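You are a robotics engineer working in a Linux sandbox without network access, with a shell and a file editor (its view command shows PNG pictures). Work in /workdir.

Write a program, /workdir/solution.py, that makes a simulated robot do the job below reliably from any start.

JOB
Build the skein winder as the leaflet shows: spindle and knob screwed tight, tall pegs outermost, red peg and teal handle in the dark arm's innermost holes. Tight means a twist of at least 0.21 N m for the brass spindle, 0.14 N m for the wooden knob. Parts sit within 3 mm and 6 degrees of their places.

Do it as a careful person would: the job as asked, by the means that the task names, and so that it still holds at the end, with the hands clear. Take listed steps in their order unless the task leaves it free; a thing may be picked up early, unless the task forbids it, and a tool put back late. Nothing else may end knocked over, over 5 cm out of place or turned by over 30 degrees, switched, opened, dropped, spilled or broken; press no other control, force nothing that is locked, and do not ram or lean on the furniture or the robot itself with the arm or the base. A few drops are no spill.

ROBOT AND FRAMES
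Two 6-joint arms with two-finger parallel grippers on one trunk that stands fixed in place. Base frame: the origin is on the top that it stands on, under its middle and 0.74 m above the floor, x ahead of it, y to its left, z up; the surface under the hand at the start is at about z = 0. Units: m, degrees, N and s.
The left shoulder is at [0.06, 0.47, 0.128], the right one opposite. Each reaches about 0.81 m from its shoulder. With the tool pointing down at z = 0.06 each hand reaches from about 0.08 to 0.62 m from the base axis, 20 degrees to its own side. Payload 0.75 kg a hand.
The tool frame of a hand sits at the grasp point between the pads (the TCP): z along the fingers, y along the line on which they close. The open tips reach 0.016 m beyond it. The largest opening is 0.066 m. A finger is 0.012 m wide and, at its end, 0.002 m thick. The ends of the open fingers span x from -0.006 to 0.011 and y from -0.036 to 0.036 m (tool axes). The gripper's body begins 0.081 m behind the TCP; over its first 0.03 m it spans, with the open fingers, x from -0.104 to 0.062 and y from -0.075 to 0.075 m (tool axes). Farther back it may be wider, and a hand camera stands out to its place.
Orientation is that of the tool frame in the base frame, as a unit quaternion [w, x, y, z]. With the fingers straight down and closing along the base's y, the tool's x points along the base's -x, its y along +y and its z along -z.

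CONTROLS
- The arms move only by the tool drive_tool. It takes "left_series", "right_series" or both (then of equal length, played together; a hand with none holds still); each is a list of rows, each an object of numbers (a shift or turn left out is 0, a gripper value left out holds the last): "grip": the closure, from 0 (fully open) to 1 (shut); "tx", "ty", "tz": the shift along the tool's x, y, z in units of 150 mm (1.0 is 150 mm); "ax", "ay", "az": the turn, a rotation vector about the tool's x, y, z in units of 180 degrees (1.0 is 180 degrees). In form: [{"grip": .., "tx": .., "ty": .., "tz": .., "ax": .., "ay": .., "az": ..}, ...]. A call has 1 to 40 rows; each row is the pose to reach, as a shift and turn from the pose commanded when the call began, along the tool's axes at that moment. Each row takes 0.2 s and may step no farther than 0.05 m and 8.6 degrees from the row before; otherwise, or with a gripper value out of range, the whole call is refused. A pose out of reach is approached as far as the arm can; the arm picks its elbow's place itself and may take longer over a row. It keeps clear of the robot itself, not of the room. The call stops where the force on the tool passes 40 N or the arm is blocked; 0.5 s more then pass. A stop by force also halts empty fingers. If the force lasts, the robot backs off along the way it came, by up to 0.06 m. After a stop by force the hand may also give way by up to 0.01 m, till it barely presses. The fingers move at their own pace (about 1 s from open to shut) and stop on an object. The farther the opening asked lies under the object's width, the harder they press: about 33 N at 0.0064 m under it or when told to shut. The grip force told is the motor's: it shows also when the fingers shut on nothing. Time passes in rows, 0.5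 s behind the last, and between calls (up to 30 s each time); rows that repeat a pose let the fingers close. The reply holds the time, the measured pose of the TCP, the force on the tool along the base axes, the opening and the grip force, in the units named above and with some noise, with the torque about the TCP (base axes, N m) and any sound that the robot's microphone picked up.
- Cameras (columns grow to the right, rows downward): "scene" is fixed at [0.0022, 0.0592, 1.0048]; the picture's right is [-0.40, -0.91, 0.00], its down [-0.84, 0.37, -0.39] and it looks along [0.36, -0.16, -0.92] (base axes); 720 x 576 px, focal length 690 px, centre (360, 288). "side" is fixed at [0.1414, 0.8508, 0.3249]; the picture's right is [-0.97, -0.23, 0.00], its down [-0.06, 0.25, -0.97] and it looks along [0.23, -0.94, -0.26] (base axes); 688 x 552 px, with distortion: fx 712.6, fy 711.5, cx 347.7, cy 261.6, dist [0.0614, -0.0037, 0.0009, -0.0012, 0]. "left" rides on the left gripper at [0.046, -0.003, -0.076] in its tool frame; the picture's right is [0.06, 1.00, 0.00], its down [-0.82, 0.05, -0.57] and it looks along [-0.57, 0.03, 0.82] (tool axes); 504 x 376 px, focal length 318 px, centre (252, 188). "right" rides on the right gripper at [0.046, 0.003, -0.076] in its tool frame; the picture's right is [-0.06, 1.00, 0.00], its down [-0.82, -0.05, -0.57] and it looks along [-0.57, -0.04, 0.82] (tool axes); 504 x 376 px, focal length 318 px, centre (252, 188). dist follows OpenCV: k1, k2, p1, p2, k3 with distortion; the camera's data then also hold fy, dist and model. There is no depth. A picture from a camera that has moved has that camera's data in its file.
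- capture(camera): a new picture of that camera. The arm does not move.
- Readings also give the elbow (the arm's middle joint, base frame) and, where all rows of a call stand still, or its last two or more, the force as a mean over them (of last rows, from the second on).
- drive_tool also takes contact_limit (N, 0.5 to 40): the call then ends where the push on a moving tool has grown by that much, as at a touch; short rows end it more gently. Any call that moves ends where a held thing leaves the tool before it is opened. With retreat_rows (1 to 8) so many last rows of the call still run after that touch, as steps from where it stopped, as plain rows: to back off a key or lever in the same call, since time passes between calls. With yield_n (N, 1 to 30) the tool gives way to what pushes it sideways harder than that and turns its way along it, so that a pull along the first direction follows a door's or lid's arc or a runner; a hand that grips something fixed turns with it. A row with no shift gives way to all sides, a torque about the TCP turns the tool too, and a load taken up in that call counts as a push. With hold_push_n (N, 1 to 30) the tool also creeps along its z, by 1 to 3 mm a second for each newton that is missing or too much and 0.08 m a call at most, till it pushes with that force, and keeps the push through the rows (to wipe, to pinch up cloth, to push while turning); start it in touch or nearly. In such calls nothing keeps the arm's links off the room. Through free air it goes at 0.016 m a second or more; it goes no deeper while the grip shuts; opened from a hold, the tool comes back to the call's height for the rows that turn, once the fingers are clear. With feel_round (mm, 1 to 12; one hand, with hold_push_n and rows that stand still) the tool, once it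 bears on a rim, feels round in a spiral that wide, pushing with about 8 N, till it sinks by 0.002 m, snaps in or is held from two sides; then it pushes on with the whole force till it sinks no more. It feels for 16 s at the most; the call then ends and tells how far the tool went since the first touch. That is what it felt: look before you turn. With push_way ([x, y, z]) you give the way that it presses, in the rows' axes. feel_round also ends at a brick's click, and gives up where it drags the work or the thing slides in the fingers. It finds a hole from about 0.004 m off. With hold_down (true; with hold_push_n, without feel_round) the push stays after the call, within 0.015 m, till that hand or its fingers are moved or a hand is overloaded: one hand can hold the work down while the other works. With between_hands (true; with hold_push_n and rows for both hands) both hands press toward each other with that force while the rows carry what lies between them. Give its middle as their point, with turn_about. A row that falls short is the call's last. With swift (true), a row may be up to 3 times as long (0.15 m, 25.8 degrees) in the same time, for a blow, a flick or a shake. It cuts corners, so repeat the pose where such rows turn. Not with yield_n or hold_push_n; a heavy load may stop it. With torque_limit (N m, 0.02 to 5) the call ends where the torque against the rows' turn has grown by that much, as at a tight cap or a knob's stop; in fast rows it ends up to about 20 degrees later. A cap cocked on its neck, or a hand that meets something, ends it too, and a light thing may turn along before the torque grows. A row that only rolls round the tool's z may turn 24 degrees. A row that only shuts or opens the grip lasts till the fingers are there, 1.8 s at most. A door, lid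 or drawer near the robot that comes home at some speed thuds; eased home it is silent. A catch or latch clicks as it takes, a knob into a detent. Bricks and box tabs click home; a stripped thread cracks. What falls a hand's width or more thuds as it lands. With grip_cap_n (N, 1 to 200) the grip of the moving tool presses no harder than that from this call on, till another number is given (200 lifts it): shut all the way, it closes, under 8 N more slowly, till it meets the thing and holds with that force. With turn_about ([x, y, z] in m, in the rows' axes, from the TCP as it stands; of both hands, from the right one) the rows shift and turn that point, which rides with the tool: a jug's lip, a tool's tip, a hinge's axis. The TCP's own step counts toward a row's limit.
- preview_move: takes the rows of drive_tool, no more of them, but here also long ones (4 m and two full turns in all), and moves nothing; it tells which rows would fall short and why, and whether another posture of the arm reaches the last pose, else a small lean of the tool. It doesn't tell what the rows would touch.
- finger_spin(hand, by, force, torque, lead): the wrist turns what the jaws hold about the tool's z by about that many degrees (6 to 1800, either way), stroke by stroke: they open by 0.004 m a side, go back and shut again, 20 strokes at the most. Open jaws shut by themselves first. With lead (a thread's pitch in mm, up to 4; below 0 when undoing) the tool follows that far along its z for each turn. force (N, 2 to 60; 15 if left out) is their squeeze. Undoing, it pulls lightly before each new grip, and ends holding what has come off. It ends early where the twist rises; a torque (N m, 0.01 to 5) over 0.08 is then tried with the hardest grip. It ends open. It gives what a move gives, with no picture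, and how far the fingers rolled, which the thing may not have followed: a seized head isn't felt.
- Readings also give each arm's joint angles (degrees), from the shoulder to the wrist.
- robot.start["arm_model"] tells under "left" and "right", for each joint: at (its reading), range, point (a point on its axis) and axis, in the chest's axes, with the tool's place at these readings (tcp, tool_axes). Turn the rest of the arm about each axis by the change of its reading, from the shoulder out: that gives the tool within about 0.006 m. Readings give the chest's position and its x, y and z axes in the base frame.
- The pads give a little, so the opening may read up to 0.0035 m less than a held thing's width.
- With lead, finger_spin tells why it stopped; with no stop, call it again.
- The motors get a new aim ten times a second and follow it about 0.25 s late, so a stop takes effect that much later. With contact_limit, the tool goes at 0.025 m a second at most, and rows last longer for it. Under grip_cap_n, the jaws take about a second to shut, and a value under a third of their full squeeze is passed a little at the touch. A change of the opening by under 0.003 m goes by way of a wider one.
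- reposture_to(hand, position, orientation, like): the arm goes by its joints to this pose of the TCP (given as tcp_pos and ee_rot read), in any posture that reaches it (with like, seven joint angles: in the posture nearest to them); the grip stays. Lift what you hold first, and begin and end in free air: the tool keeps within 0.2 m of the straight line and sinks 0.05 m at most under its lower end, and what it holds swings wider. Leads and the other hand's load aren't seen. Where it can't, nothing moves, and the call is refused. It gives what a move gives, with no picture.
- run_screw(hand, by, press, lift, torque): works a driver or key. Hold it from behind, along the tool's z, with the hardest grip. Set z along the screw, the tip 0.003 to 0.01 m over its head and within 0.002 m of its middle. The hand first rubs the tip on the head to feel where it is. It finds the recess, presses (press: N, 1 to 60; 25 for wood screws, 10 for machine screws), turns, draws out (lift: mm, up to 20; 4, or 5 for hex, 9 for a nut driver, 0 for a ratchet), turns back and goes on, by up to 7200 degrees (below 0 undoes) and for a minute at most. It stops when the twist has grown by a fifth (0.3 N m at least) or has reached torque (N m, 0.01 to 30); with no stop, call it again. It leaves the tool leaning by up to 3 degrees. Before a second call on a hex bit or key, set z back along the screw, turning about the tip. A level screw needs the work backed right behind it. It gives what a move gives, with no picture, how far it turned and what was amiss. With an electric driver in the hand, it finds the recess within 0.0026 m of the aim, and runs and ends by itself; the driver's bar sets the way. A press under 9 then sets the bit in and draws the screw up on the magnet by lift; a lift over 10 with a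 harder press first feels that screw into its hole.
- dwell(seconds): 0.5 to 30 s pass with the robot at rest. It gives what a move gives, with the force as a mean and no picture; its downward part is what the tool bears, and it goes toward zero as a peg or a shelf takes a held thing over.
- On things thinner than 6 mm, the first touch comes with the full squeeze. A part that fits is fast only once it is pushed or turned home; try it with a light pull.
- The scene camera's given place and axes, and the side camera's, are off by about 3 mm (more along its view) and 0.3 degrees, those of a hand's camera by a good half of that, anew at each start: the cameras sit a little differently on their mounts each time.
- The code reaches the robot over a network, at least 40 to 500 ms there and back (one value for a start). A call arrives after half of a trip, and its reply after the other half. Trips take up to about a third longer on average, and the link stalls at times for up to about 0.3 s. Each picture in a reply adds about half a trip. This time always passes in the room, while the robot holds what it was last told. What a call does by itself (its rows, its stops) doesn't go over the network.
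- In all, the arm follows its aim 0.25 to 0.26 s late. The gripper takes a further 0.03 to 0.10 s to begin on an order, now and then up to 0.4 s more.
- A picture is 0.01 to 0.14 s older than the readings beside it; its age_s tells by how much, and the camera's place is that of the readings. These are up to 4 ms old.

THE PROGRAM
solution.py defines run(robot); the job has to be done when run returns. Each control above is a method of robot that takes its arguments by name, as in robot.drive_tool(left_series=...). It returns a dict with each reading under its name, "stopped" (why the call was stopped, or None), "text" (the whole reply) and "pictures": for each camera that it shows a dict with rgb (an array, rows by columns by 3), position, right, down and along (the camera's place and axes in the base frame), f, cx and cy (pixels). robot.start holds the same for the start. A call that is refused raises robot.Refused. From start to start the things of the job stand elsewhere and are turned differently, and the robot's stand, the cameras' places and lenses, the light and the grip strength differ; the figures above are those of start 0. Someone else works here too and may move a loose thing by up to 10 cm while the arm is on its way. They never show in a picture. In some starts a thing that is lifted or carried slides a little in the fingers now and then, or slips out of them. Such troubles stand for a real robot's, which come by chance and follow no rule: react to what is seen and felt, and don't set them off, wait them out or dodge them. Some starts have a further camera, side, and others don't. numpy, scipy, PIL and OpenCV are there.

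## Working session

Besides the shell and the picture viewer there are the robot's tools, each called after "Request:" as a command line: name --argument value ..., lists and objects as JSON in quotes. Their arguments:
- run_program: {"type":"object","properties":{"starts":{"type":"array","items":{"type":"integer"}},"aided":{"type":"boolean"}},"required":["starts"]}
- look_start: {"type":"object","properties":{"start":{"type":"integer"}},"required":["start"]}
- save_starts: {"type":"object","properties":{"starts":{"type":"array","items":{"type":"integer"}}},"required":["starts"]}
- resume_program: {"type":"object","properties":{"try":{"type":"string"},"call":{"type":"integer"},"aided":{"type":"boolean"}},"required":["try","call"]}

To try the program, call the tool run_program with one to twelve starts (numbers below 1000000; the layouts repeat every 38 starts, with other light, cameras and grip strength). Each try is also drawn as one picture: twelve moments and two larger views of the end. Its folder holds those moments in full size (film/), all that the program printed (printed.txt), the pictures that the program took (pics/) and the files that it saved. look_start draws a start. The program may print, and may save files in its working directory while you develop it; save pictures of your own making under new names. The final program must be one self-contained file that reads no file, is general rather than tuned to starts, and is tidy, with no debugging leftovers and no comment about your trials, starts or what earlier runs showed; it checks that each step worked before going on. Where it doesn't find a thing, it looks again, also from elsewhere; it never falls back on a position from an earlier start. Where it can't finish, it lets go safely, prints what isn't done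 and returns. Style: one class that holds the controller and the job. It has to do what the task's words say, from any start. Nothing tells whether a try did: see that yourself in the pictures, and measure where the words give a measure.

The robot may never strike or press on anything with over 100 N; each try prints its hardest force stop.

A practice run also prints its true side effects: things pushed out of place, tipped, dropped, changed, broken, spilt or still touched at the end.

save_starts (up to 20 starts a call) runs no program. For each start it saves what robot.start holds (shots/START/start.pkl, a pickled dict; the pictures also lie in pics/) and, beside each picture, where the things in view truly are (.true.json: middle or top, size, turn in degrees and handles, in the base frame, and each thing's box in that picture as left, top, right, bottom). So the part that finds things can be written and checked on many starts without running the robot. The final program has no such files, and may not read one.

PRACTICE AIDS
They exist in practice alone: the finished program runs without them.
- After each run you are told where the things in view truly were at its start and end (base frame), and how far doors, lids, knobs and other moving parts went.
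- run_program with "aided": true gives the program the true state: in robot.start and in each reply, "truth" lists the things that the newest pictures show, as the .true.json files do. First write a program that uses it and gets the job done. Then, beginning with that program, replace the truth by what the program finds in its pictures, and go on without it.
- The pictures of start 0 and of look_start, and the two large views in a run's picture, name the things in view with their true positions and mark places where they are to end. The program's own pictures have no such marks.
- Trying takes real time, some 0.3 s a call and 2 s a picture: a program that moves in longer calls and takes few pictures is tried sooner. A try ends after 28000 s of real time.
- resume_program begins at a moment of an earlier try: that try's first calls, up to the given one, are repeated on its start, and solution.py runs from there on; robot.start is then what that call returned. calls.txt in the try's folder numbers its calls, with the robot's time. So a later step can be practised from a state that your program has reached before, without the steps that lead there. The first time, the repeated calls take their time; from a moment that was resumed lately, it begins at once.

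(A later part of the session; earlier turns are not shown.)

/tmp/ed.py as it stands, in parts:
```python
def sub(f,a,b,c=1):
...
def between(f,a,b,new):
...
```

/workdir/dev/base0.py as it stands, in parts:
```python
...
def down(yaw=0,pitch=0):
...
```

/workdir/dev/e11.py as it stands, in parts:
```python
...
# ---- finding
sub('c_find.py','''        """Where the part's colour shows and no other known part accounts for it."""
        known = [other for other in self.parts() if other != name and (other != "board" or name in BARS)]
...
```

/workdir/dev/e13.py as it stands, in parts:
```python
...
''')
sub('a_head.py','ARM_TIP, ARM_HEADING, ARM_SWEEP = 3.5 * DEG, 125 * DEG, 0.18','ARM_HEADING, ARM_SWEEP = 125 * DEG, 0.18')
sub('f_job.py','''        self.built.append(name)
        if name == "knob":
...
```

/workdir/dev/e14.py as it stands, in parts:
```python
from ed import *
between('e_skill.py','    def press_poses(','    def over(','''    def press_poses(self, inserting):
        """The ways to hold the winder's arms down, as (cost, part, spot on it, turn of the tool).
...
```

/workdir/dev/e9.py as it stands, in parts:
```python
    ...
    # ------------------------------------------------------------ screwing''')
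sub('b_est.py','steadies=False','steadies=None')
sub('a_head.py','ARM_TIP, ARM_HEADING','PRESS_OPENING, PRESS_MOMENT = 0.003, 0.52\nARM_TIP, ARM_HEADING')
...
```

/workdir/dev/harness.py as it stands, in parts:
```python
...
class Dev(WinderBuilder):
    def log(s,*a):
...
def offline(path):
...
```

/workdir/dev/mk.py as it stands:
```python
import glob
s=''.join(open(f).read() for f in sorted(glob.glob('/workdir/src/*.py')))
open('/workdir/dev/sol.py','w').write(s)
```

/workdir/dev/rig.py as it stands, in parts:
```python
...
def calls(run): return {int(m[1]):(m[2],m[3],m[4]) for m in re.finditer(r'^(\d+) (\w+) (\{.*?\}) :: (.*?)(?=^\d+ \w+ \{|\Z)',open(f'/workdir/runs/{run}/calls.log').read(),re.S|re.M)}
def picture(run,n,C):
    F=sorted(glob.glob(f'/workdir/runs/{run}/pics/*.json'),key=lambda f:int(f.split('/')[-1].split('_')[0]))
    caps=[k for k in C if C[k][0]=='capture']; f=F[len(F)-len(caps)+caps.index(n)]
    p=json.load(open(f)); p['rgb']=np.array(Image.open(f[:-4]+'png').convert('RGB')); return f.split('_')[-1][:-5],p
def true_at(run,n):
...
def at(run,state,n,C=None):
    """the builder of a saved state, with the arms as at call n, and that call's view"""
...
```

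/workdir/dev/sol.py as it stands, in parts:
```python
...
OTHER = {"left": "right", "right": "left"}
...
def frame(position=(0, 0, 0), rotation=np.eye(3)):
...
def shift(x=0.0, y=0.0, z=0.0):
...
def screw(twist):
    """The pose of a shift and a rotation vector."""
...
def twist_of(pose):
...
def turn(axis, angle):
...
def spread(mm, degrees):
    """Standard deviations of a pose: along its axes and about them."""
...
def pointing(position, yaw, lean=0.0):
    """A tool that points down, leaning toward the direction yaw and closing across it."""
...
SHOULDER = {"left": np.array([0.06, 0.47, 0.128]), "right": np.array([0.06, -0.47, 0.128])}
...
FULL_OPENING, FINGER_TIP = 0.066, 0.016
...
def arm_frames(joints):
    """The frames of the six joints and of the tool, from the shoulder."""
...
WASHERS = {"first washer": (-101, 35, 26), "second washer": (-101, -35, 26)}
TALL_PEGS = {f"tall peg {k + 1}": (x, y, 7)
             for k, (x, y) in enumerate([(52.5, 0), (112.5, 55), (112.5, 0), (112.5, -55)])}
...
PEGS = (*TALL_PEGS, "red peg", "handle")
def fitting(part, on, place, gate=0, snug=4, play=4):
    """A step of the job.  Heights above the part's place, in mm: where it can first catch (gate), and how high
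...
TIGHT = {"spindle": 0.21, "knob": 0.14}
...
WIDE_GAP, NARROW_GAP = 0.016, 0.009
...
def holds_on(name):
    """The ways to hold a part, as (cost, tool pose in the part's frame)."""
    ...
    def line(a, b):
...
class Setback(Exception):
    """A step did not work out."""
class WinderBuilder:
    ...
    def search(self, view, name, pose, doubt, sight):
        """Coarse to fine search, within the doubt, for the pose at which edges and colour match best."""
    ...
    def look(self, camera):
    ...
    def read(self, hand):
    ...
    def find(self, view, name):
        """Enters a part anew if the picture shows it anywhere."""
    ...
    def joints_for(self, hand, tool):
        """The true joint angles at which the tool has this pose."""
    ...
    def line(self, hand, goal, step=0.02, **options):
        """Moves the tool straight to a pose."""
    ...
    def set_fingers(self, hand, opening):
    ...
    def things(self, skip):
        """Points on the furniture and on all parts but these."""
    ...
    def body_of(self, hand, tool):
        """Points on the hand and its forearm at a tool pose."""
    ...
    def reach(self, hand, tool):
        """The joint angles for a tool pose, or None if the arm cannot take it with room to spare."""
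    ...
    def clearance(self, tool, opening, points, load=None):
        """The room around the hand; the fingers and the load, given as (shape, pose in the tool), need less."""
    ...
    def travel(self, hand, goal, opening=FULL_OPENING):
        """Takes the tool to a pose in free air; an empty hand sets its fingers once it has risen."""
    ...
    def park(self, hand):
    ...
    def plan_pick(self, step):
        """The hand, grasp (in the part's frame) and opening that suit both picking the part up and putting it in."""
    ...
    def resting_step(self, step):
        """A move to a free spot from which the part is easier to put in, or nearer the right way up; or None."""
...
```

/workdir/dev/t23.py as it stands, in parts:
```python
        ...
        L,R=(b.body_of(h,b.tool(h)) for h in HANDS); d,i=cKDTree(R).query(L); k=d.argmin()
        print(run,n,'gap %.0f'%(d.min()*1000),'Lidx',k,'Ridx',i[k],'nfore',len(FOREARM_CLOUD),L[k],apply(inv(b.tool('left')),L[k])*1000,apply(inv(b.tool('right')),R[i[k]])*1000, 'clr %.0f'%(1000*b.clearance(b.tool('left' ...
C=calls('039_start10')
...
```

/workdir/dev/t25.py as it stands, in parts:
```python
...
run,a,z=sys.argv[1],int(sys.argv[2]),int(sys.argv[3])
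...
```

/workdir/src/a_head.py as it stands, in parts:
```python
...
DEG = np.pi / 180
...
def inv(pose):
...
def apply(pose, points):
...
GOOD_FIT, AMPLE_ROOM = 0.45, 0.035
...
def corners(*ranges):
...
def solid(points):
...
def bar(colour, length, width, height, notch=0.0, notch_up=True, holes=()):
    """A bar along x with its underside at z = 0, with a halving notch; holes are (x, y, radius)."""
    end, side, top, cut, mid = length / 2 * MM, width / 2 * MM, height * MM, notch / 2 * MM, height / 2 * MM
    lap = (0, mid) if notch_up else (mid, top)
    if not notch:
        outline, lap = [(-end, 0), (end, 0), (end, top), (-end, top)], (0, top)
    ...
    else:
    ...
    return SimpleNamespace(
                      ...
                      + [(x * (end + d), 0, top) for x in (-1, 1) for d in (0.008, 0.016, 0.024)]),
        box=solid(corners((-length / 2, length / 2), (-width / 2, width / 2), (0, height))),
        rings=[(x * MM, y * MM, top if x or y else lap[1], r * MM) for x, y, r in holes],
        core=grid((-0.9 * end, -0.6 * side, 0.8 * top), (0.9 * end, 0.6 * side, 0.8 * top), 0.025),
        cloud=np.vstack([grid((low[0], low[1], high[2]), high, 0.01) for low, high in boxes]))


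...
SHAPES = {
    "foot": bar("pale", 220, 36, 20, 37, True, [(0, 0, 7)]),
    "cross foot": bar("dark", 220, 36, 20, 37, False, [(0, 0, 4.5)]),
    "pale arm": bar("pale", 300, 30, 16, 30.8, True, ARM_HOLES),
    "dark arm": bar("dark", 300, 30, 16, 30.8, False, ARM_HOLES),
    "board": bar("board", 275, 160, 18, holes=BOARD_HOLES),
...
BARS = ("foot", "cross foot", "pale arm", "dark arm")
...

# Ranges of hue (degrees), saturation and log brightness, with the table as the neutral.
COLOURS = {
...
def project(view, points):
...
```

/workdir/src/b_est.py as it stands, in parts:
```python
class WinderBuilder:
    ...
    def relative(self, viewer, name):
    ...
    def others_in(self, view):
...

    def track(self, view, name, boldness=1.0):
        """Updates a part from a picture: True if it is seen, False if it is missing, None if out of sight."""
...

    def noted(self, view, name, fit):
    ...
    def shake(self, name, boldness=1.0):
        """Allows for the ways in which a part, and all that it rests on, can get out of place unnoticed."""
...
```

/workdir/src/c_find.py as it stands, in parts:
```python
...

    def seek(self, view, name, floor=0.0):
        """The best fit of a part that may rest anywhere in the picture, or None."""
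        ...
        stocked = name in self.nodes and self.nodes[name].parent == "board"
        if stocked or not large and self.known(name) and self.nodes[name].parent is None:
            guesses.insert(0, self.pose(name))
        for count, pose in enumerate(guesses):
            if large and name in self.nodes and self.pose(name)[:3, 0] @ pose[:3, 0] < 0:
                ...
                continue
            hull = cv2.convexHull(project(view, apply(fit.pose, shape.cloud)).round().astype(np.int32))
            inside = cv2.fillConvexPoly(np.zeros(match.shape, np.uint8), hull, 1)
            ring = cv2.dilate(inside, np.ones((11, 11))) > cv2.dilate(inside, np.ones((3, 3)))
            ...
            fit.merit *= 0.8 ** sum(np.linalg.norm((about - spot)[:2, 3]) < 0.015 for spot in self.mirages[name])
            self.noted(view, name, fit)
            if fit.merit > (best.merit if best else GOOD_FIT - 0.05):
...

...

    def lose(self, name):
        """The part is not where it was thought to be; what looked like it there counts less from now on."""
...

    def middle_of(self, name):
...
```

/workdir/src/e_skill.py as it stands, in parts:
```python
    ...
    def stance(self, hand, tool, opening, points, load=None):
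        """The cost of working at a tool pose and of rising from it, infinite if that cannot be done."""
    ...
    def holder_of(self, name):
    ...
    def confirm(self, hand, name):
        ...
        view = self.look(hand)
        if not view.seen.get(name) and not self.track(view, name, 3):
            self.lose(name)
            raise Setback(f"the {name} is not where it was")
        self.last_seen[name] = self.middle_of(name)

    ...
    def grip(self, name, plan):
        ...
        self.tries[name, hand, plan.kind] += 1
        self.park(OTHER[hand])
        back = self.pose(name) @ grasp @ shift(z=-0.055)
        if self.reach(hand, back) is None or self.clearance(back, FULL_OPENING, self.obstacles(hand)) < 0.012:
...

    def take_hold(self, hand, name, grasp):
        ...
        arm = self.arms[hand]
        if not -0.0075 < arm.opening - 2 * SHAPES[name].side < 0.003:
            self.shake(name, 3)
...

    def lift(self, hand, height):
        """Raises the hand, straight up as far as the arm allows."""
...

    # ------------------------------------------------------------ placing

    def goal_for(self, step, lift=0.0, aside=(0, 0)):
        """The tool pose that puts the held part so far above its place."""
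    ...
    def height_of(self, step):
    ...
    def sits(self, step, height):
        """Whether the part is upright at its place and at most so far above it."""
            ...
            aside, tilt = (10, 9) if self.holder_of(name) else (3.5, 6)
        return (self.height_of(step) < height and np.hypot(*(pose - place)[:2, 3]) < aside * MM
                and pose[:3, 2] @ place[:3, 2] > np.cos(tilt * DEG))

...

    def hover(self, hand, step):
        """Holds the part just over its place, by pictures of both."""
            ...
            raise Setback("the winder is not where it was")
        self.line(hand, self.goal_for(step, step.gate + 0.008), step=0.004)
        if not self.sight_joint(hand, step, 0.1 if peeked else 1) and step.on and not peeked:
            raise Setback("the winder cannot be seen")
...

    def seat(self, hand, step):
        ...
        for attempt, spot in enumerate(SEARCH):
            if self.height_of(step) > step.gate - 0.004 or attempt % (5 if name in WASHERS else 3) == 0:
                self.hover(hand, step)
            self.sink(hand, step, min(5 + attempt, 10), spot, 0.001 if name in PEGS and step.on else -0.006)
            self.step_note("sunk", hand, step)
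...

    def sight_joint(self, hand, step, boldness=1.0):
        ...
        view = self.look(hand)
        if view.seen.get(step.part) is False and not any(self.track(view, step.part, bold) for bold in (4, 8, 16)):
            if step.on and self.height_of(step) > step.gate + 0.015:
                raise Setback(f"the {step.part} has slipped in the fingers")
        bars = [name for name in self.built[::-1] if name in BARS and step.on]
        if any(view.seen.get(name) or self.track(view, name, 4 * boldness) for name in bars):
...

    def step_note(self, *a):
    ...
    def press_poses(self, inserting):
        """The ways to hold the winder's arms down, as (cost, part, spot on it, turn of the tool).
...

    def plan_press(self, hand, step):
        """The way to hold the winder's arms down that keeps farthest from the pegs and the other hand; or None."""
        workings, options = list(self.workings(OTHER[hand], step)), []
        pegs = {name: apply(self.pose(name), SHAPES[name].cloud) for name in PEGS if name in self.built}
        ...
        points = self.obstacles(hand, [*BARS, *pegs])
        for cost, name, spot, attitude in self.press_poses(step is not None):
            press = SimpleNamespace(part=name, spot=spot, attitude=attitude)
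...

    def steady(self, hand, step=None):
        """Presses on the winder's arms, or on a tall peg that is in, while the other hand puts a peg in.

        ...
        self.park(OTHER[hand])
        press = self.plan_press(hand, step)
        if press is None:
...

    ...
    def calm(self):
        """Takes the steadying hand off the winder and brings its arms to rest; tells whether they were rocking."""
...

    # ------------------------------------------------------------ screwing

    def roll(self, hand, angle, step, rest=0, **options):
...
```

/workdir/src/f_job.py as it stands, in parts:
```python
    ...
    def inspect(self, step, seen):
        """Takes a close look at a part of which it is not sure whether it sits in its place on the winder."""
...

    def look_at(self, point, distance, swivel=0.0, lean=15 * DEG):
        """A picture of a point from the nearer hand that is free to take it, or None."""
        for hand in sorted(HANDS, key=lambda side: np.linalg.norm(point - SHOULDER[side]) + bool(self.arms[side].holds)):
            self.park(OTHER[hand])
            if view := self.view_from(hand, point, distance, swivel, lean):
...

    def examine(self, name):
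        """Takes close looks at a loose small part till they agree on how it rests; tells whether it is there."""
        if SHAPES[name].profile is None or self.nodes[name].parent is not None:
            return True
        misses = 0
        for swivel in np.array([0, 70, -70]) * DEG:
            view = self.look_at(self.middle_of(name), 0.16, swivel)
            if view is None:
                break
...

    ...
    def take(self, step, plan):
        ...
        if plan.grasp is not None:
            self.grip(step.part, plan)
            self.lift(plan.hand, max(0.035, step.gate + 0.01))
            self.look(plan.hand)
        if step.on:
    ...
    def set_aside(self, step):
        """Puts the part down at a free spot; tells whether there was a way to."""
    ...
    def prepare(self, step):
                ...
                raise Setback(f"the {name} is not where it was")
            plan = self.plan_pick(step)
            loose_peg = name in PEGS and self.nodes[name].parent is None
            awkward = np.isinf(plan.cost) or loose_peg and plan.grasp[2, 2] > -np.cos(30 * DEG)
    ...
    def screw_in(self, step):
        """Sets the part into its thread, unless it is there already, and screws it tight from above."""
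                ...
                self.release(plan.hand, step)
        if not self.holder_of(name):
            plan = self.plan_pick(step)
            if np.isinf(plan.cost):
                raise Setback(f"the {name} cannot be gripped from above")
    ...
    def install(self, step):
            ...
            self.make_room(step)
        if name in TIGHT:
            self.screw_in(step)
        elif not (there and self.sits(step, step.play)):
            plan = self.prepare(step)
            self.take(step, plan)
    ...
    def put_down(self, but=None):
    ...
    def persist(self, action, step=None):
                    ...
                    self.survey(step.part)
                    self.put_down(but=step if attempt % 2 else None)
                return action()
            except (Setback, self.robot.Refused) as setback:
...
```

```bash
cd /workdir/dev; cat > t30.py <<'E'
from harness import *
import time
b=offline('../runs/042_start98/state_tall_peg_2.pkl')
for h in HANDS:
    tool=pointing(SHOULDER[h]+[0.2,0.03,0.14],0); a=b.arms[h]; a.joints=b.joints_for(h,tool)-b.nodes[h+' joints'].local; a.reading=frame(SHOULDER[h])@arm_frames(a.joints)[-1]
b.built=b.built[:-2]
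for n in ('tall peg 1','tall peg 2'): b.nodes[n].lost=True
step=[s for s in b.steps if s.part=='tall peg 3'][0]
for x,y,yaw in ((.224,-.21,-27),(.256,-.491,171),(.11,.028,-161)):
  for flip in (0,180):
    p=shift(x,y)@turn('z',(yaw+flip)*DEG)@shift(-.05)@SHAPES['tall peg 3'].rests[1]
    b.add('tall peg 3',None,p,np.zeros(6)); t=time.time()
    plan=b.plan_pick(step); rest=b.plan_pick(fitting(step.part,None,p)); m=b.resting_step(step)
    print(x,y,yaw+flip,plan.cost,rest.cost,m and m.place[:3,3].round(3),m and m.place[2,2],time.time()-t)
E
python3 t30.py; d=../runs/042_start98; python3 mont.py v.png 3 0.7 $d/o_1231_right.jpg $d/o_1229_right.jpg $d/o_1242_right.jpg $d/o_1251_scene.jpg $d/o_1260_right.jpg $d/o_1265_right.jpg 2>&1 | tail -1; ls $d | grep -E "^o_12[2-7]"
```

```text
0.224 -0.21 -27 inf 5.553393872345327 [ 0.11 -0.24  0.01] 0.024382992454708534 9.819017171859741
0.224 -0.21 153 4.853668992576502 5.447338575884597 [ 0.16 -0.26  0.  ] 1.0 5.088956594467163
0.256 -0.491 171 inf 3.9608355892898204 [ 0.48 -0.05  0.01] 0.024382992454708534 5.359623908996582
0.256 -0.491 351 5.664846200537105 5.779196005882159 [ 0.16 -0.26  0.  ] 1.0 3.3750321865081787
0.11 0.028 -161 inf 4.065384311329177 [0.13 0.24 0.01] 0.024382992454708534 19.367698669433594
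0.11 0.028 19 6.190619616260089 5.993891354544566 [0.25 0.2  0.01] 0.024382992454708534 22.244503259658813

o_1222_left.jpg
o_1227_right.jpg
o_1229_right.jpg
o_1242_right.jpg
o_1251_scene.jpg
o_1254_left.jpg
o_1257_left.jpg
o_1260_left.jpg
o_1265_left.jpg
o_1269_scene.jpg
o_1272_left.jpg
o_1277_left.jpg
```

```bash
cd /workdir/dev; d=../runs/042_start100; python3 mont.py v.png 3 0.7 $d/o_0927_right.jpg $d/o_0929_right.jpg $d/o_0941_right.jpg $d/o_0965_right.jpg $d/o_0996_right.jpg $d/o_1011_right.jpg; python3 t25.py 042_start100 924 930 | cut -c1-150; python3 - <<'E'
import glob,re,collections
G={'foot':0,'cross foot':20,'spindle':16,'first washer':31,'pale arm':28,'dark arm':20,'second washer':12,'knob':8}
D=collections.defaultdict(list)
for d in sorted(glob.glob('../runs/042*')):
    part=None
    for l in open(d+'/log.txt'):
        m=re.match(r'\d+ PART (.*) [lr] ',l)
        if m: part=m[1]+(' R' if 'REST' in l else '')
        m=re.match(r'\d+ \. hover (\S+) (\S+) z(\S+)',l)
        if m: D['rest' if part.endswith('R') else re.sub(r' \d','',part)].append(round(float(m[3])-(0 if part.endswith('R') else G.get(part,11))))
for k,v in D.items(): print(k,sorted(v))
E
```

```text
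924 drive r 30 1151.2 [204.1  88.7 157. ] [-3.3, -13.7, -3.1] [76.8, 51.0, 0.0, 22.6, -3.7, 101.1, 27.1]
925 drive r 1 1152.1 [223.3  83.3 146.2] [3.5, 12.0, 0.5] [74.5, 51.0, 0.0, 24.5, -2.9, 100.0, 26.0]
926 drive r 1 1152.8 [218.3  85.7 155.8] [-0.8, -1.5, -2.5] [74.9, 51.1, 0.0, 22.5, -2.3, 101.0, 26.0]
927 cap 'right' [(281, -24, 53, -58.0, 3)] 0 [(474, -192, 57, -88.0, 0), (476, -246, 57, -88.0, 0), (478, -301, 57, -88.0, 0), (213, 95, 143, -43.0, 4
928 drive r 7 1155.1 [223.9  82.5 118.9] [-0.5, -1.7, 7.6] [73.5, 58.5, 0.0, 15.1, -0.1, 106.0, 27.0]
929 cap 'right' [(281, -24, 53, -58.0, 4)] 0 [(474, -192, 57, -88.0, 0), (476, -246, 57, -88.0, 0), (478, -301, 57, -88.0, 0), (219, 91, 105, -45.0, 9
930 drive r 1 1156.2 [224.2  83.  118.7] [-0.7, -5.8, 6.5] [73.6, 59.0, 0.0, 14.2, -0.3, 106.3, 26.2]
rest [0, 1, 1, 2, 6, 6, 6, 7, 7, 7, 7, 8, 8, 8, 8, 9, 9, 9, 9, 9, 9, 9, 10, 10, 10, 12]
foot [8, 8, 8, 9, 9, 9, 9, 9, 10, 12, 13, 13]
cross foot [7, 8, 8, 8, 8, 9, 10, 10, 10, 11, 11, 14]
spindle [6, 8, 8, 8, 8, 8, 9, 9, 9, 10, 12, 16]
first washer [6, 6, 7, 7, 8, 8, 9, 9, 10, 10, 10, 12]
pale arm [7, 8, 8, 8, 8, 8, 9, 9, 9, 9, 9, 10]
dark arm [2, 5, 6, 8, 8, 8, 8, 8, 9, 9, 9, 9, 10, 10, 11, 11, 11, 12, 13, 13, 13, 13, 14, 14, 15]
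second washer [8, 8, 10, 10, 10, 10, 10, 10, 10, 11, 11, 11, 12, 12]
knob [3, 6, 8, 8, 9, 9, 9, 10, 10, 10, 11, 12]
tall peg [-3, 0, 0, 2, 3, 3, 3, 3, 4, 5, 5, 5, 6, 6, 6, 6, 7, 7, 7, 7, 8, 8, 8, 8, 8, 8, 8, 8, 8, 8, 8, 9, 9, 9, 9, 9, 9, 9, 9, 10, 10, 11, 11, 11, 12, 14, 14]
red peg [2, 2, 3, 4, 6, 7, 8, 8, 9, 9, 9, 9, 10, 10]
handle [1, 7, 7, 8, 8, 8, 8, 9, 10, 11, 12]
```

View /workdir/dev/v.png

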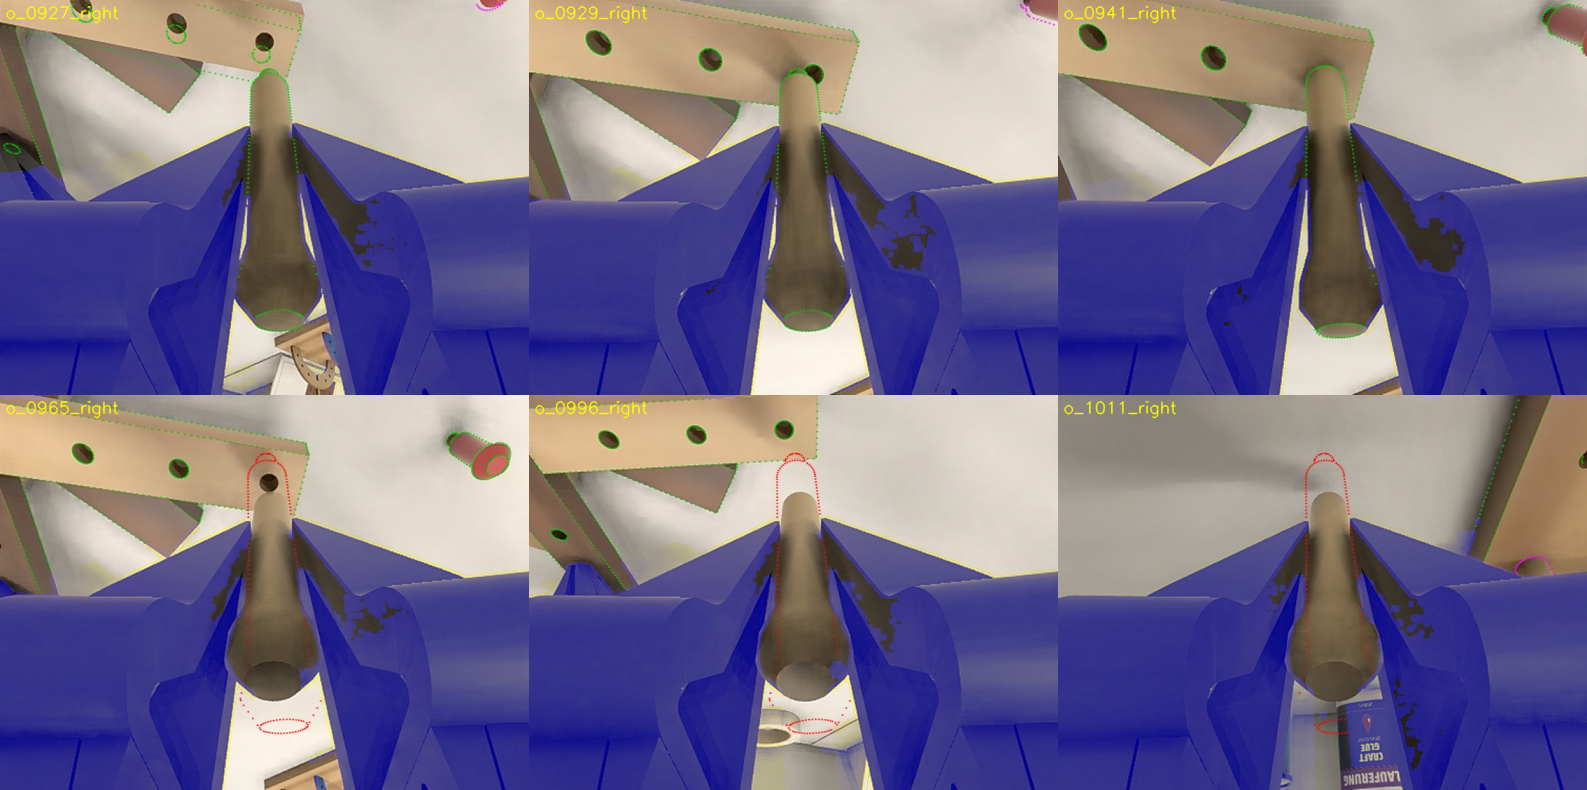

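```bash
cd /workdir/dev; cat ed.py; cat > p1.py <<'E'
from ed import *
# --- bar faces
sub('a_head.py','''        box=solid(corners((-length / 2, length / 2), (-width / 2, width / 2), (0, height))),
''','''        box=solid(corners((-length / 2, length / 2), (-width / 2, width / 2), (0, height))),
        faces=[shift(z=side if k % 2 else mid) @ turn("x", k * np.pi / 2) @ shift(z=-mid) for k in range(4)],
''')
sub('a_head.py','''# Ranges of hue (degrees)''','''def width_in(name, grasp):
    """How wide a part is between the fingers."""
    shape = SHAPES[name]
    return shape.top if name in BARS and abs(grasp[2, 1]) > 0.7 else 2 * shape.side


# Ranges of hue (degrees)''')
sub('c_find.py','''        if stocked or not large and self.known(name) and self.nodes[name].parent is None:
            guesses.insert(0, self.pose(name))
''','''        loose = self.known(name) and self.nodes[name].parent is None
        if self.may_have_rolled(name):
            guesses = [self.footprint(name)] * loose + guesses[:4]
            guesses = [pose @ face for pose in guesses for face in shape.faces]
        elif stocked or loose and not large:
            guesses.insert(0, self.pose(name))
''')
sub('c_find.py','''            hull = cv2.convexHull(project(view, apply(fit.pose, shape.cloud)).round().astype(np.int32))
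''','''            body = shape.box.points if self.may_have_rolled(name) else shape.cloud
            hull = cv2.convexHull(project(view, apply(fit.pose, body)).round().astype(np.int32))
''')
sub('c_find.py','''    def seek(self, view''','''    def may_have_rolled(self, name):
        """Whether this is a loose bar that has been handled, so that it may lie on any of its faces."""
        return name in BARS and name in self.last_seen and name not in self.built

    def footprint(self, name):
        """The pose that a bar would have if it lay the right way up where it lies."""
        pose = self.pose(name)
        return pose @ inv(max(SHAPES[name].faces, key=lambda face: face[2, :3] @ pose[2, :3]))

    def seek(self, view''')
sub('c_find.py','''    def lose(self, name):''','''    def find_swung(self, view, name):
        """Tracks a held part that has swung about the pads; tells whether it is seen."""
        node, pads = self.nodes[name], shift(z=0.008)
        best = GOOD_FIT + 0.1, node.local
        for node.local in [pads @ turn("y", swing) @ inv(pads) @ node.local for swing in np.arange(-48, 49, 6) * DEG]:
            fit = self.refit(view, name, 2)
            if fit and fit.score > best[0]:
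                best = fit.score, node.local
        node.local = best[1]
        self.shake(name, 2)
        return self.track(view, name, 2)

    def lose(self, name):''')
between('b_est.py','''    def track(self, view, name, boldness=1.0):''','''        self.noted(view, name, fit)''','''    def refit(self, view, name, boldness):
        """Fits a known part, allowing for its having got out of place."""
        known = self.covariance.copy()
        self.shake(name, boldness)
        expected, motion = self.relative(view.camera, name)
        doubt, self.covariance = motion @ self.covariance @ motion.T, known
        return self.fit(view, name, expected, doubt, self.others_in(view))

    def track(self, view, name, boldness=1.0):
        """Updates a part from a picture: True if it is seen, False if it is missing, None if out of sight."""
        fit = self.refit(view, name, boldness)
''')
E
python3 p1.py; sed -n '/def refit/,/return True/p' ../src/b_est.py
```

```text
def sub(f,a,b,c=1):
    f='/workdir/src/'+f; s=open(f).read(); assert s.count(a)>=1,(f,a); open(f,'w').write(s.replace(a,b,c))
def between(f,a,b,new):
    f='/workdir/src/'+f; s=open(f).read(); i=s.index(a); j=s.index(b,i) if b else len(s); open(f,'w').write(s[:i]+new+s[j:])
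    def refit(self, view, name, boldness):
        """Fits a known part, allowing for its having got out of place."""
        known = self.covariance.copy()
        self.shake(name, boldness)
        expected, motion = self.relative(view.camera, name)
        doubt, self.covariance = motion @ self.covariance @ motion.T, known
        return self.fit(view, name, expected, doubt, self.others_in(view))

    def track(self, view, name, boldness=1.0):
        """Updates a part from a picture: True if it is seen, False if it is missing, None if out of sight."""
        fit = self.refit(view, name, boldness)
        self.noted(view, name, fit)
        if fit is None or fit.share < 0.15 and fit.count < (20 if fit.score > 0.75 else 40):
            return None
        moved = self.surprise(view.camera, name, fit) > 16
        if fit.score < GOOD_FIT + 0.15 * moved - 0.12 * bool(self.holder_of(name)):
            return False if fit.share > 0.4 else None
        if moved:
            self.shake(name, 2 * boldness)
        self.fuse(view.camera, name, fit)
        return True
```

```bash
cd /workdir/dev; cat > p2.py <<'E'
from ed import *
# --- confirm / grip usable for a part in the other hand
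sub('e_skill.py','''        if not view.seen.get(name) and not self.track(view, name, 3):
            self.lose(name)
''','''        if not view.seen.get(name) and not self.track(view, name, 3):
            if not self.holder_of(name):
                self.lose(name)
''')
sub('e_skill.py','''        self.park(OTHER[hand])
        back = self.pose(name)''','''        if not self.holder_of(name):
            self.park(OTHER[hand])
        back = self.pose(name)''')
sub('e_skill.py','arm.opening - 2 * SHAPES[name].side < 0.003','arm.opening - width_in(name, grasp) < 0.003')
sub('e_skill.py','''    # ------------------------------------------------------------ placing
''','''    # ------------------------------------------------------------ turning a bar over

    def wrong_way_up(self, name):
        hand = self.holder_of(name)
        return self.pose(name)[:3, 2] @ (-self.tool(hand)[:3, 2] if hand else [0, 0, 1]) < 0.6

    def first_grasps(self, name, holds):
        """The ways to get a bar off the table by whatever face is up, as (cost, hand, grasp)."""
        if hand := self.holder_of(name):
            return [(0, hand, inv(self.nodes[name].local))]
        face, points = inv(self.pose(name)) @ self.footprint(name), self.things([name])
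        grasps = [face @ shift(along) @ hold for hold in holds for along in (0, -0.07 * np.sign(hold[0, 3]))]
        return [(self.stance(hand, self.pose(name) @ grasp, width_in(name, grasp) + WIDE_GAP, points), hand, grasp)
                for hand in HANDS for grasp in grasps]

    def plan_handover(self, name):
        """Plans for the giving and the taking hand, whose tools meet leaning equally toward each other."""
        holds = [turn("z", spin) @ hold for spin in (0, np.pi) for _, hold in holds_on(name)[-5:]]
        best, points = (np.inf, None, None), self.things([name])
        for (pick, hand, first), second in itertools.product(self.first_grasps(name, holds), holds):
            if pick > best[0] or first[:3, 2] @ second[:3, 2] < -0.55:
                continue
            give, take = (SimpleNamespace(hand=side, grasp=grasp, kind=None, opening=width_in(name, grasp) + WIDE_GAP)
                          for side, grasp in ((hand, first), (OTHER[hand], second)))
            axes = [(first + second)[:3, 2], (second - first)[:3, 2]]
            attitude = Rotation.align_vectors([(0, 0, -1), (0, np.sign(SHOULDER[hand][1]), 0)], axes)[0].as_matrix()
            for spot in itertools.product((0.2, 0.28), (0,), (0.28, 0.34)):
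                meeting = frame(spot, attitude) @ frame(-(first + second)[:3, 3] / 2)
                cost = pick + self.stance(hand, meeting @ first, give.opening, points, (SHAPES[name], inv(first)))
                if cost < best[0]:
                    beside = np.vstack([points, self.body_of(hand, meeting @ first)])
                    cost += self.stance(take.hand, meeting @ second, take.opening, beside)
                if cost < best[0]:
                    best, give.meeting = (cost, give, take), meeting
        if np.isinf(best[0]):
            raise Setback(f"the {name} cannot be turned over")
        return best[1:]

    def turn_over(self, name):
        """Passes a bar that is the wrong way up to the other hand, which takes it by its top."""
        give, take = self.plan_handover(name)
        self.step_note("handover %s %s %s" % (give.hand, twist_of(give.grasp).round(2), twist_of(take.grasp).round(2)), "left", None)
        if not self.holder_of(name):
            self.grip(name, give)
            self.lift(give.hand, 0.035)
            self.look(give.hand)
        self.park(take.hand)
        self.travel(give.hand, give.meeting @ give.grasp)
        try:
            self.grip(name, take)
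        finally:
            hand = give.hand if self.arms[take.hand].holds else take.hand
            self.arms[hand].holds = None
            self.set_fingers(hand, FULL_OPENING)
            self.line(hand, self.tool(hand) @ shift(z=-0.06), step=0.01)
            self.park(hand)
        self.look(take.hand)

    # ------------------------------------------------------------ placing
''')
# --- pegs: lean back at hover, align on a jam
sub('e_skill.py','''        self.line(hand, self.goal_for(step, step.gate + 0.008), step=0.004)
''','''        self.line(hand, self.poise(hand, step), step=0.004)
''')
sub('e_skill.py','''    def hover(self, hand, step):''','''    def poise(self, hand, step):
        """The tool pose just over the place.  A peg leans back by as much as the shoulder will tip it going down."""
        if step.part not in PEGS:
            return self.goal_for(step, step.gate + 0.008)
        goal = self.goal_for(step, step.gate + 0.011)
        pin = (goal @ self.nodes[step.part].local)[:3, 3]
        out = (pin - SHOULDER[hand]) * [1, 1, 0]
        return screw(np.r_[pin, np.cross(out, [0, 0, step.gate + 0.007]) / (out @ out)]) @ frame(-pin) @ goal

    def align(self, hand, step):
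        """Brings a held peg that sticks in its hole into line with the hole."""
        self.line(hand, self.goal_for(step, self.height_of(step)), step=0.002)

    def hover(self, hand, step):''')
sub('e_skill.py','''            if self.height_of(step) > step.gate - 0.004 or attempt % (5 if name in WASHERS else 3) == 0:
                self.hover(hand, step)
''','''            entered = self.height_of(step) < step.gate - 0.004
            if entered and name in PEGS:
                self.align(hand, step)
            if not entered or attempt % (5 if name in WASHERS else 3) == 0:
                self.hover(hand, step)
''')
sub('e_skill.py','''        return (self.height_of(step) < height and np.hypot''','''        return (-0.005 < self.height_of(step) < height and np.hypot''')
sub('e_skill.py','''        if view.seen.get(step.part) is False and not any(self.track(view, step.part, bold) for bold in (4, 8, 16)):
            if step.on and self.height_of(step) > step.gate + 0.015:
                raise Setback(f"the {step.part} has slipped in the fingers")
''','''        if view.seen.get(step.part) is False and not self.find_slipped(view, step.part):
            if step.on and self.height_of(step) > step.gate + 0.015:
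                raise Setback(f"the {step.part} has slipped in the fingers")
''')
between('c_find.py','''    def find_swung(self''','''    def lose(self''','''    def find_slipped(self, view, name):
        """Tracks a held part that has swung about the pads or slid between them; tells whether it is seen."""
        node, pads = self.nodes[name], shift(z=0.008)
        best = GOOD_FIT + 0.1, node.local
        for node.local in [pads @ turn("y", swing) @ inv(pads) @ node.local for swing in np.arange(-48, 49, 6) * DEG]:
            fit = self.refit(view, name, 2)
            if fit and fit.score > best[0]:
                best = fit.score, node.local
        node.local = best[1]
        self.shake(name, 2)
        return any(self.track(view, name, boldness) for boldness in (2, 4, 8, 16))

''')
# --- pressing on a given peg
sub('e_skill.py','''    def plan_press(self, hand, step):
        """The way to hold the winder's arms down that keeps farthest from the pegs and the other hand; or None."""
''','''    def plan_press(self, hand, step, poses):
        """The one of these ways to press that keeps farthest from the pegs and the other hand; or None."""
''')
sub('e_skill.py','in self.press_poses(step is not None):','in poses:')
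sub('e_skill.py','''    def steady(self, hand, step=None):''','''    def steady(self, hand, step=None, poses=None):''')
sub('e_skill.py','press = self.plan_press(hand, step)','press = self.plan_press(hand, step, poses or self.press_poses(step is not None))')
sub('e_skill.py','''    # ------------------------------------------------------------ screwing
''','''    def right_peg(self, name):
        """Presses on a peg that sticks askew in its hole and draws it upright; pulling on it would lift the winder."""
        top, middle = np.array([0, 0, SHAPES[name].top]), self.middle_of(name)
        poses = [(0, name, top, pointing((0, 0, 0), yaw)) for yaw in np.arange(0, 360, 22.5) * DEG]
        any(self.steady(hand, None, poses) for hand in self.nearest_hands(middle) if not self.arms[hand].holds)
        self.calm()

    # ------------------------------------------------------------ screwing
''')
# --- job
sub('f_job.py','''    def look_at(self, point''','''    def nearest_hands(self, point):
        """Both hands: a free one before one with a load, else the nearer first."""
        return sorted(HANDS, key=lambda hand: (bool(self.arms[hand].holds), np.linalg.norm(point - SHOULDER[hand])))

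    def look_at(self, point''')
sub('f_job.py','''        for hand in sorted(HANDS, key=lambda side: np.linalg.norm(point - SHOULDER[side]) + bool(self.arms[side].holds)):
''','''        for hand in self.nearest_hands(point):
''')
sub('f_job.py','''        """Takes close looks at a loose small part till they agree on how it rests; tells whether it is there."""
        if SHAPES[name].profile is None or self.nodes[name].parent is not None:
            return True
''','''        """Takes close looks at a loose part till they agree on how it rests; tells whether it is there."""
        large = SHAPES[name].profile is None
        if large and not self.may_have_rolled(name) or self.nodes[name].parent is not None:
            return True
''')
sub('f_job.py','view = self.look_at(self.middle_of(name), 0.16, swivel)\n','view = self.look_at(self.middle_of(name), 0.22 if large else 0.16, swivel)\n')
sub('f_job.py','''            self.grip(step.part, plan)
            self.lift(plan.hand, max(0.035, step.gate + 0.01))
''','''            stuck = step.on and step.part in PEGS and self.nodes[step.part].parent == step.on
            self.grip(step.part, plan)
            if stuck and self.height_of(step) < step.gate:
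                self.align(plan.hand, step)
            self.lift(plan.hand, max(0.035, step.gate + 0.01))
''')
sub('f_job.py','''            plan = self.plan_pick(step)
            loose_peg''','''            if name in BARS and self.wrong_way_up(name):
                self.turn_over(name)
                self.set_aside(step)
            plan = self.plan_pick(step)
            loose_peg''')
sub('f_job.py','''        if name in TIGHT:
            self.screw_in(step)
        elif not (there and self.sits(step, step.play)):
''','''        if name in PEGS and there and not self.sits(step, step.play) and self.height_of(step) < step.gate:
            self.right_peg(name)
            self.inspect(step, None)
        if name in TIGHT:
            self.screw_in(step)
        elif not self.known(name):
            raise Setback(f"the {name} is not where it was")
        elif not (there and self.sits(step, step.play)):
''')
sub('f_job.py','''                    self.put_down(but=step if attempt % 2 else None)
''','''                    self.put_down(but=None if attempt in (2, 4, 6)[step.part in TALL_PEGS:] else step)
''')
E
python3 p2.py; python3 mk.py; cat rig.py; cat dbg.py | head -60; ls ../runs/042_start83/pics | head -5; ls ../runs/042_start83 | grep state
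```

```text
from harness import *
import re,ast,glob
from PIL import Image
def calls(run): return {int(m[1]):(m[2],m[3],m[4]) for m in re.finditer(r'^(\d+) (\w+) (\{.*?\}) :: (.*?)(?=^\d+ \w+ \{|\Z)',open(f'/workdir/runs/{run}/calls.log').read(),re.S|re.M)}
def picture(run,n,C):
    F=sorted(glob.glob(f'/workdir/runs/{run}/pics/*.json'),key=lambda f:int(f.split('/')[-1].split('_')[0]))
    caps=[k for k in C if C[k][0]=='capture']; f=F[len(F)-len(caps)+caps.index(n)]
    p=json.load(open(f)); p['rgb']=np.array(Image.open(f[:-4]+'png').convert('RGB')); return f.split('_')[-1][:-5],p
def true_at(run,n):
    S={}
    for l in open(f'/workdir/runs/{run}/truth.log'):
        if int(l.split()[0])>n: break
        for m in re.finditer(r'([a-z][a-z ]+):(\[.*?\])',l): S[m[1]]=ast.literal_eval(m[2])
    return S
def at(run,state,n,C=None):
    """the builder of a saved state, with the arms as at call n, and that call's view"""
    b=offline(f'/workdir/runs/{run}/state_{state}.pkl'); C=C or calls(run); b.log=lambda *a:None
    k=max(k for k in C if k<n and C[k][0]!='capture')
    for m in re.finditer(r'^((?:left|right)_[a-z_ ]+): (.*)$',C[k][2],re.M): b.reply[m[1]]=ast.literal_eval(m[2])
    for h in HANDS: b.read(h); b.drift(h,1)
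    cam,p=picture(run,n,C)
    return b,b.view_of(cam,p)
import sys; sys.path.insert(0,'/workdir/dev')
from sol import *
import sol, pickle, json, time
np.set_printoptions(precision=2,suppress=True,linewidth=200)
NAME={'winder foot':'foot','peg board':'board','brass spindle':'spindle','wooden knob':'knob','teal handle':'handle'}
def tpose(t):
    n=NAME.get(t['name'],t['name']); c=t['centre']
    if n=='board': return frame([c[0],c[1],0])@turn('z',(t['yaw']+90)*DEG)
    return frame([c[0],c[1],c[2]-t['size'][2]/2])@turn('z',t['yaw']*DEG)
def draw(b,view,sc=1.5,names=None,gam=.7):
    im=(255*(view.rgb[...,::-1]/255)**gam).astype(np.uint8); im[view.blind>0,0]=140
    im=cv2.resize(im,None,fx=sc,fy=sc,interpolation=cv2.INTER_CUBIC)
    O=b.others_in(view); seen=getattr(view,'seen',{})
    for n,p in O.items():
        if names and n not in names: continue
        s=b.in_sight(view,n,p,O)
        if s is None: continue
        col={True:(0,200,0),False:(0,0,255),None:(255,0,255)}[seen.get(n)]
        for u in s.pixels: cv2.circle(im,tuple(np.round(((u+.5)*sc-.5)*16).astype(int).tolist()),9,col,-1,cv2.LINE_AA,4)
    return im
000_left.json
000_left.png
000_right.json
000_right.png
000_scene.json
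state_cross_foot.pkl
state_first_washer.pkl
state_foot.pkl
state_pale_arm.pkl
state_spindle.pkl
```

```bash
cd /workdir/dev; cat > t31.py <<'E'
from rig import *
# slipped peg
run='042_start100'; C=calls(run); ims=[]
for n in (965,996,1011):
    b,v=at(run,'knob',n,C); name='tall peg 1'
    hold=[h for c,h in holds_on(name) if abs(h[2,3]-0.061)<0.0015 and abs(np.arccos(-h[2,2])/DEG-12)<1 and h[2,0]<0][0]
    b.add(name,'right tool',turn('y',-3*DEG)@inv(hold),spread(0.3,0.3)); b.arms['right'].holds=name
    t=time.time(); s0=b.track(v,name); ok=b.find_slipped(v,name); v.seen={name:ok}
    print(n,s0,ok,round(v.fits[name].score,2),(twist_of(b.nodes[name].local@hold)*[1e3,1e3,1e3,57,57,57]).round(1),round(time.time()-t,1))
# faces
def faces(run,state,name,ns):
    C=calls(run)
    for n in ns:
        b,v=at(run,state,n,C); T=true_at(run,n)[{'foot':'winder foot'}.get(name,name)][0]
        b.add(name,None,shift(T[0]*MM+.003,T[1]*MM-.002)@turn('z',T[3]*DEG+.01),spread(3,1)); b.last_seen[name]=0
        b.nodes[name].lost='scene' in v.camera
        L=[]; b.noted=lambda view,nm,fit: L.append((round(fit.merit,2),round(fit.edges,2),round((b.pose(view.camera)@fit.pose)[2,2])))
        t=time.time(); ok=b.find(v,name); p=b.pose(name)
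        best={}
        for m,e,z in L: best[z]=max(best.get(z,(0,0)),(m,e))
        print(run[4:],n,v.camera[:5],'true tilt',T[4],ok,'up %.0f'%p[2,2],((b.middle_of(name)[:2]/MM-T[:2])).round(0),{k:(float(a),float(c)) for k,(a,c) in best.items()},round(time.time()-t,1))
faces('042_start83','pale_arm','dark arm',(556,559,562,594,596,600))
faces('042_start83','pale_arm','dark arm',(537,540))
import os
for run in ('042_start76','042_start95','042_start103'):
    L=open(f'../runs/{run}/log.txt').read()
    for state,name in (('foot','cross foot'),('first_washer','pale arm'),('pale_arm','dark arm')):
        m=re.search(r'PART %s . \S+ z.*\n(?:.*\n)*?(\d+) LOOK'%name,L); faces(run,state,name,(int(m[1]),))
E
python3 t31.py; ls ../runs/035_start2 | grep -E "state|^o_00[89]|^o_01[01]"
```

```text
965 False True 0.63 [  1.5  -0.1   0.2  -0.8 -13.3   0.1] 0.8
996 True True 0.45 [-3.3 -0.2  4.8 -0.3 -9.4  0.1] 0.7
1011 True True 0.8 [  2.3   0.2  -1.   -0.2 -13.8   0. ] 0.7
start83 556 scene true tilt 180 True up -1 [1. 2.] {1: (0.6, 0.6), 0: (0.28, 0.39), -1: (0.76, 0.76)} 0.6
start83 559 left  true tilt 180 True up -1 [1. 2.] {1: (0.58, 0.58), 0: (0.23, 0.36), -1: (0.95, 0.95)} 0.9
start83 562 left  true tilt 180 True up -1 [1. 2.] {1: (0.61, 0.61), 0: (0.25, 0.39), -1: (0.95, 0.95)} 0.9
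start83 594 left  true tilt 180 True up -1 [1. 3.] {1: (0.56, 0.56), 0: (0.22, 0.34), -1: (0.94, 0.94)} 0.9
start83 596 left  true tilt 180 True up -1 [2. 2.] {1: (0.57, 0.57), 0: (0.29, 0.46), -1: (0.92, 0.92)} 0.9
start83 600 scene true tilt 180 True up -1 [1. 3.] {1: (0.5, 0.5), 0: (0.34, 0.37), -1: (0.74, 0.74)} 0.5
start83 537 left  true tilt 0 True up 1 [2. 3.] {1: (0.92, 0.92), 0: (0.25, 0.38), -1: (0.75, 0.75)} 0.9
start83 540 left  true tilt 0 True up 1 [2. 3.] {1: (0.89, 0.89), 0: (0.24, 0.37), -1: (0.7, 0.7)} 0.9
start76 125 right true tilt 0 True up 1 [-2.  2.] {1: (0.94, 0.94), 0: (0.3, 0.48), -1: (0.64, 0.64)} 0.8
start76 412 left  true tilt 0 True up 1 [-3.  2.] {1: (0.88, 0.88), 0: (0.23, 0.32), -1: (0.8, 0.8)} 0.9
start76 497 left  true tilt 0 True up 1 [-2.  2.] {1: (0.88, 0.88), 0: (0.3, 0.47), -1: (0.73, 0.73)} 0.8
start95 162 left  true tilt 0 True up 1 [-6.  4.] {1: (0.95, 0.95), 0: (0.29, 0.47), -1: (0.65, 0.65)} 0.9
start95 449 left  true tilt 0 True up 1 [-6.  5.] {1: (0.88, 0.88), 0: (0.24, 0.32), -1: (0.75, 0.82)} 0.9
start95 513 left  true tilt 0 True up 1 [-7.  5.] {1: (0.9, 0.9), 0: (0.23, 0.36), -1: (0.74, 0.74)} 0.9
start103 123 left  true tilt 0 True up 1 [1. 0.] {1: (0.82, 0.82), 0: (0.19, 0.27), -1: (0.61, 0.61)} 0.9
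start103 377 left  true tilt 0 True up 1 [ 1. -1.] {1: (0.89, 0.89), 0: (0.26, 0.38), -1: (0.78, 0.78)} 0.9
start103 455 left  true tilt 0 True up 1 [ 1. -0.] {1: (0.89, 0.89), 0: (0.3, 0.49), -1: (0.72, 0.72)} 0.8
o_0082_left.jpg
o_0088_scene.jpg
o_0091_left.jpg
o_0094_left.jpg
o_0099_left.jpg
o_0103_left.jpg
o_0105_left.jpg
state_exc.pkl
state_foot.pkl
```

```bash
cd /workdir/dev; cat > t32.py <<'E'
from harness import *
def parked(b):
    for h in HANDS:
        tool=pointing(SHOULDER[h]+[0.2,0.03,0.14],0); a=b.arms[h]; a.joints=b.joints_for(h,tool)-b.nodes[h+' joints'].local; a.reading=frame(SHOULDER[h])@arm_frames(a.joints)[-1]
for run,state,name in (('042_start83','pale_arm','dark arm'),('042_start76','first_washer','pale arm'),('042_start95','foot','cross foot')):
  for k in (1,2,3):
    b=offline(f'../runs/{run}/state_{state}.pkl'); parked(b)
    b.put(name,b.pose(name)@SHAPES[name].faces[k]); t=time.time()
    try: g,tk=b.plan_handover(name)
    except Setback as e: print(run,k,e); continue
    print(run,k,b.wrong_way_up(name),g.hand,round(time.time()-t,1),'bar dir',g.meeting[:3,0].round(2),g.meeting[:3,3].round(2),'x',g.grasp[0,3].round(3),tk.grasp[0,3].round(3))
    for p in (g,tk): print('    ',(b.joints_for(p.hand,g.meeting@p.grasp)/DEG).round(0),(g.meeting@p.grasp)[:3,2].round(2),'gap %.0f'%(1000*b.clearance(g.meeting@p.grasp,p.opening,b.body_of(OTHER[p.hand],g.meeting@(tk if p is g else g).grasp))))
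E
python3 t32.py
```

```text
042_start83 1 True left 0.7 bar dir [ 0.87 -0.35  0.35] [0.29 0.01 0.27] x -0.038 0.04
     [-59.   1.  94. -29.  49. -17.] [ 0.   -0.71 -0.71] gap 35
     [51.  8. 78. 30. 60. 44.] [ 0.    0.71 -0.71] gap 27
042_start83 2 the dark arm cannot be turned over
042_start83 3 True left 0.8 bar dir [-0.87  0.35 -0.35] [0.2  0.01 0.33] x 0.032 -0.04
     [-71.  -5.  89. -16.  54. 143.] [ 0.   -0.71 -0.71] gap 33
     [62.  1. 76. 21. 64. 59.] [-0.    0.71 -0.71] gap 32
042_start76 1 True left 2.3 bar dir [ 0.87 -0.35  0.35] [0.29 0.01 0.27] x -0.038 0.04
     [-58.  -0.  94. -29.  49. -16.] [ 0.   -0.71 -0.71] gap 35
     [52.  7. 79. 30. 59. 44.] [-0.    0.71 -0.71] gap 27
042_start76 2 True left 0.2 bar dir [-0.  0.  1.] [0.2  0.01 0.34] x -0.03 0.04
     [-64.  -9. 104. -42.  35.  51.] [ 0.   -0.87 -0.5 ] gap 37
     [ 65.  -8.  90.  31.  45. -36.] [-0.    0.87 -0.5 ] gap 43
042_start76 3 True left 2.9 bar dir [-0.87  0.35 -0.35] [0.29 0.01 0.27] x 0.038 -0.04
     [-58.  -0.  94. -29.  49. -16.] [-0.   -0.71 -0.71] gap 35
     [52.  7. 79. 30. 59. 44.] [ 0.    0.71 -0.71] gap 27
042_start95 1 True left 2.6 bar dir [ 0.87 -0.35  0.35] [0.28 0.01 0.27] x -0.035 0.043
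     [-60.   2.  93. -28.  48. -18.] [-0.   -0.71 -0.71] gap 32
     [50.  8. 78. 32. 61. 43.] [-0.    0.71 -0.71] gap 25
042_start95 2 True left 0.2 bar dir [ 0. -0.  1.] [0.2  0.01 0.33] x -0.027 0.043
     [-65.  -7. 103. -41.  34.  49.] [ 0.   -0.87 -0.5 ] gap 35
     [ 63.  -7.  89.  34.  46. -39.] [ 0.    0.87 -0.5 ] gap 39
042_start95 3 True left 2.9 bar dir [-0.87  0.35 -0.35] [0.28 0.01 0.27] x 0.035 -0.043
     [-60.   2.  93. -28.  48. -18.] [ 0.   -0.71 -0.71] gap 32
     [50.  8. 78. 32. 61. 43.] [-0.    0.71 -0.71] gap 25
```

```bash
cd /workdir/dev; cat > t33.py <<'E'
from harness import *
def parked(b):
    for h in HANDS:
        tool=pointing(SHOULDER[h]+[0.2,0.03,0.14],0); a=b.arms[h]; a.joints=b.joints_for(h,tool)-b.nodes[h+' joints'].local; a.reading=frame(SHOULDER[h])@arm_frames(a.joints)[-1]
b=offline('../runs/042_start83/state_pale_arm.pkl'); parked(b); name='dark arm'
b.put(name,b.pose(name)@SHAPES[name].faces[2]); print(b.pose(name)[:3,3])
holds = [turn("z", spin) @ hold for spin in (0, np.pi) for _, hold in holds_on(name)[-5:]]
pts=b.things([name])
for c,h,g in b.first_grasps(name,holds):
    T=b.pose(name)@g
    if h=='left' and abs(T[2,2])<.9: print(round(c,1),T[:3,3].round(3),T[:3,2].round(2),(b.joints_for(h,T)/DEG).round(0),b.reach(h,T) is not None,round(b.clearance(T,.046,pts),3))
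E
python3 t33.py
```

```text
[0.36 0.36 0.02]
inf [0.4  0.36 0.02] [-0.5  -0.01 -0.87] [-14.  29.  94.  -8.  86. -13.] True -0.001
inf [0.33 0.36 0.02] [-0.5  -0.01 -0.87] [-17.  19. 111.  -9.  78. -14.] True -0.002
inf [0.39 0.36 0.02] [ 0.5   0.01 -0.87] [-26.   1. 140.  49.  18. -71.] True -0.002
inf [0.32 0.36 0.02] [ 0.5   0.01 -0.87] [-36.  -9. 151.  56.  21. -87.] True -0.001
inf [0.32 0.36 0.02] [ 0.5   0.01 -0.87] [-36.  -9. 152.  57.  22.  92.] True -0.001
inf [0.39 0.36 0.02] [ 0.5   0.01 -0.87] [-27.   1. 140.  50.  18. 107.] True -0.001
inf [0.33 0.36 0.02] [-0.5  -0.01 -0.87] [-17.  19. 112.  -9.  78. 166.] True -0.0
inf [0.4  0.36 0.02] [-0.5  -0.01 -0.87] [-14.  29.  95.  -7.  85. 167.] True 0.001
```

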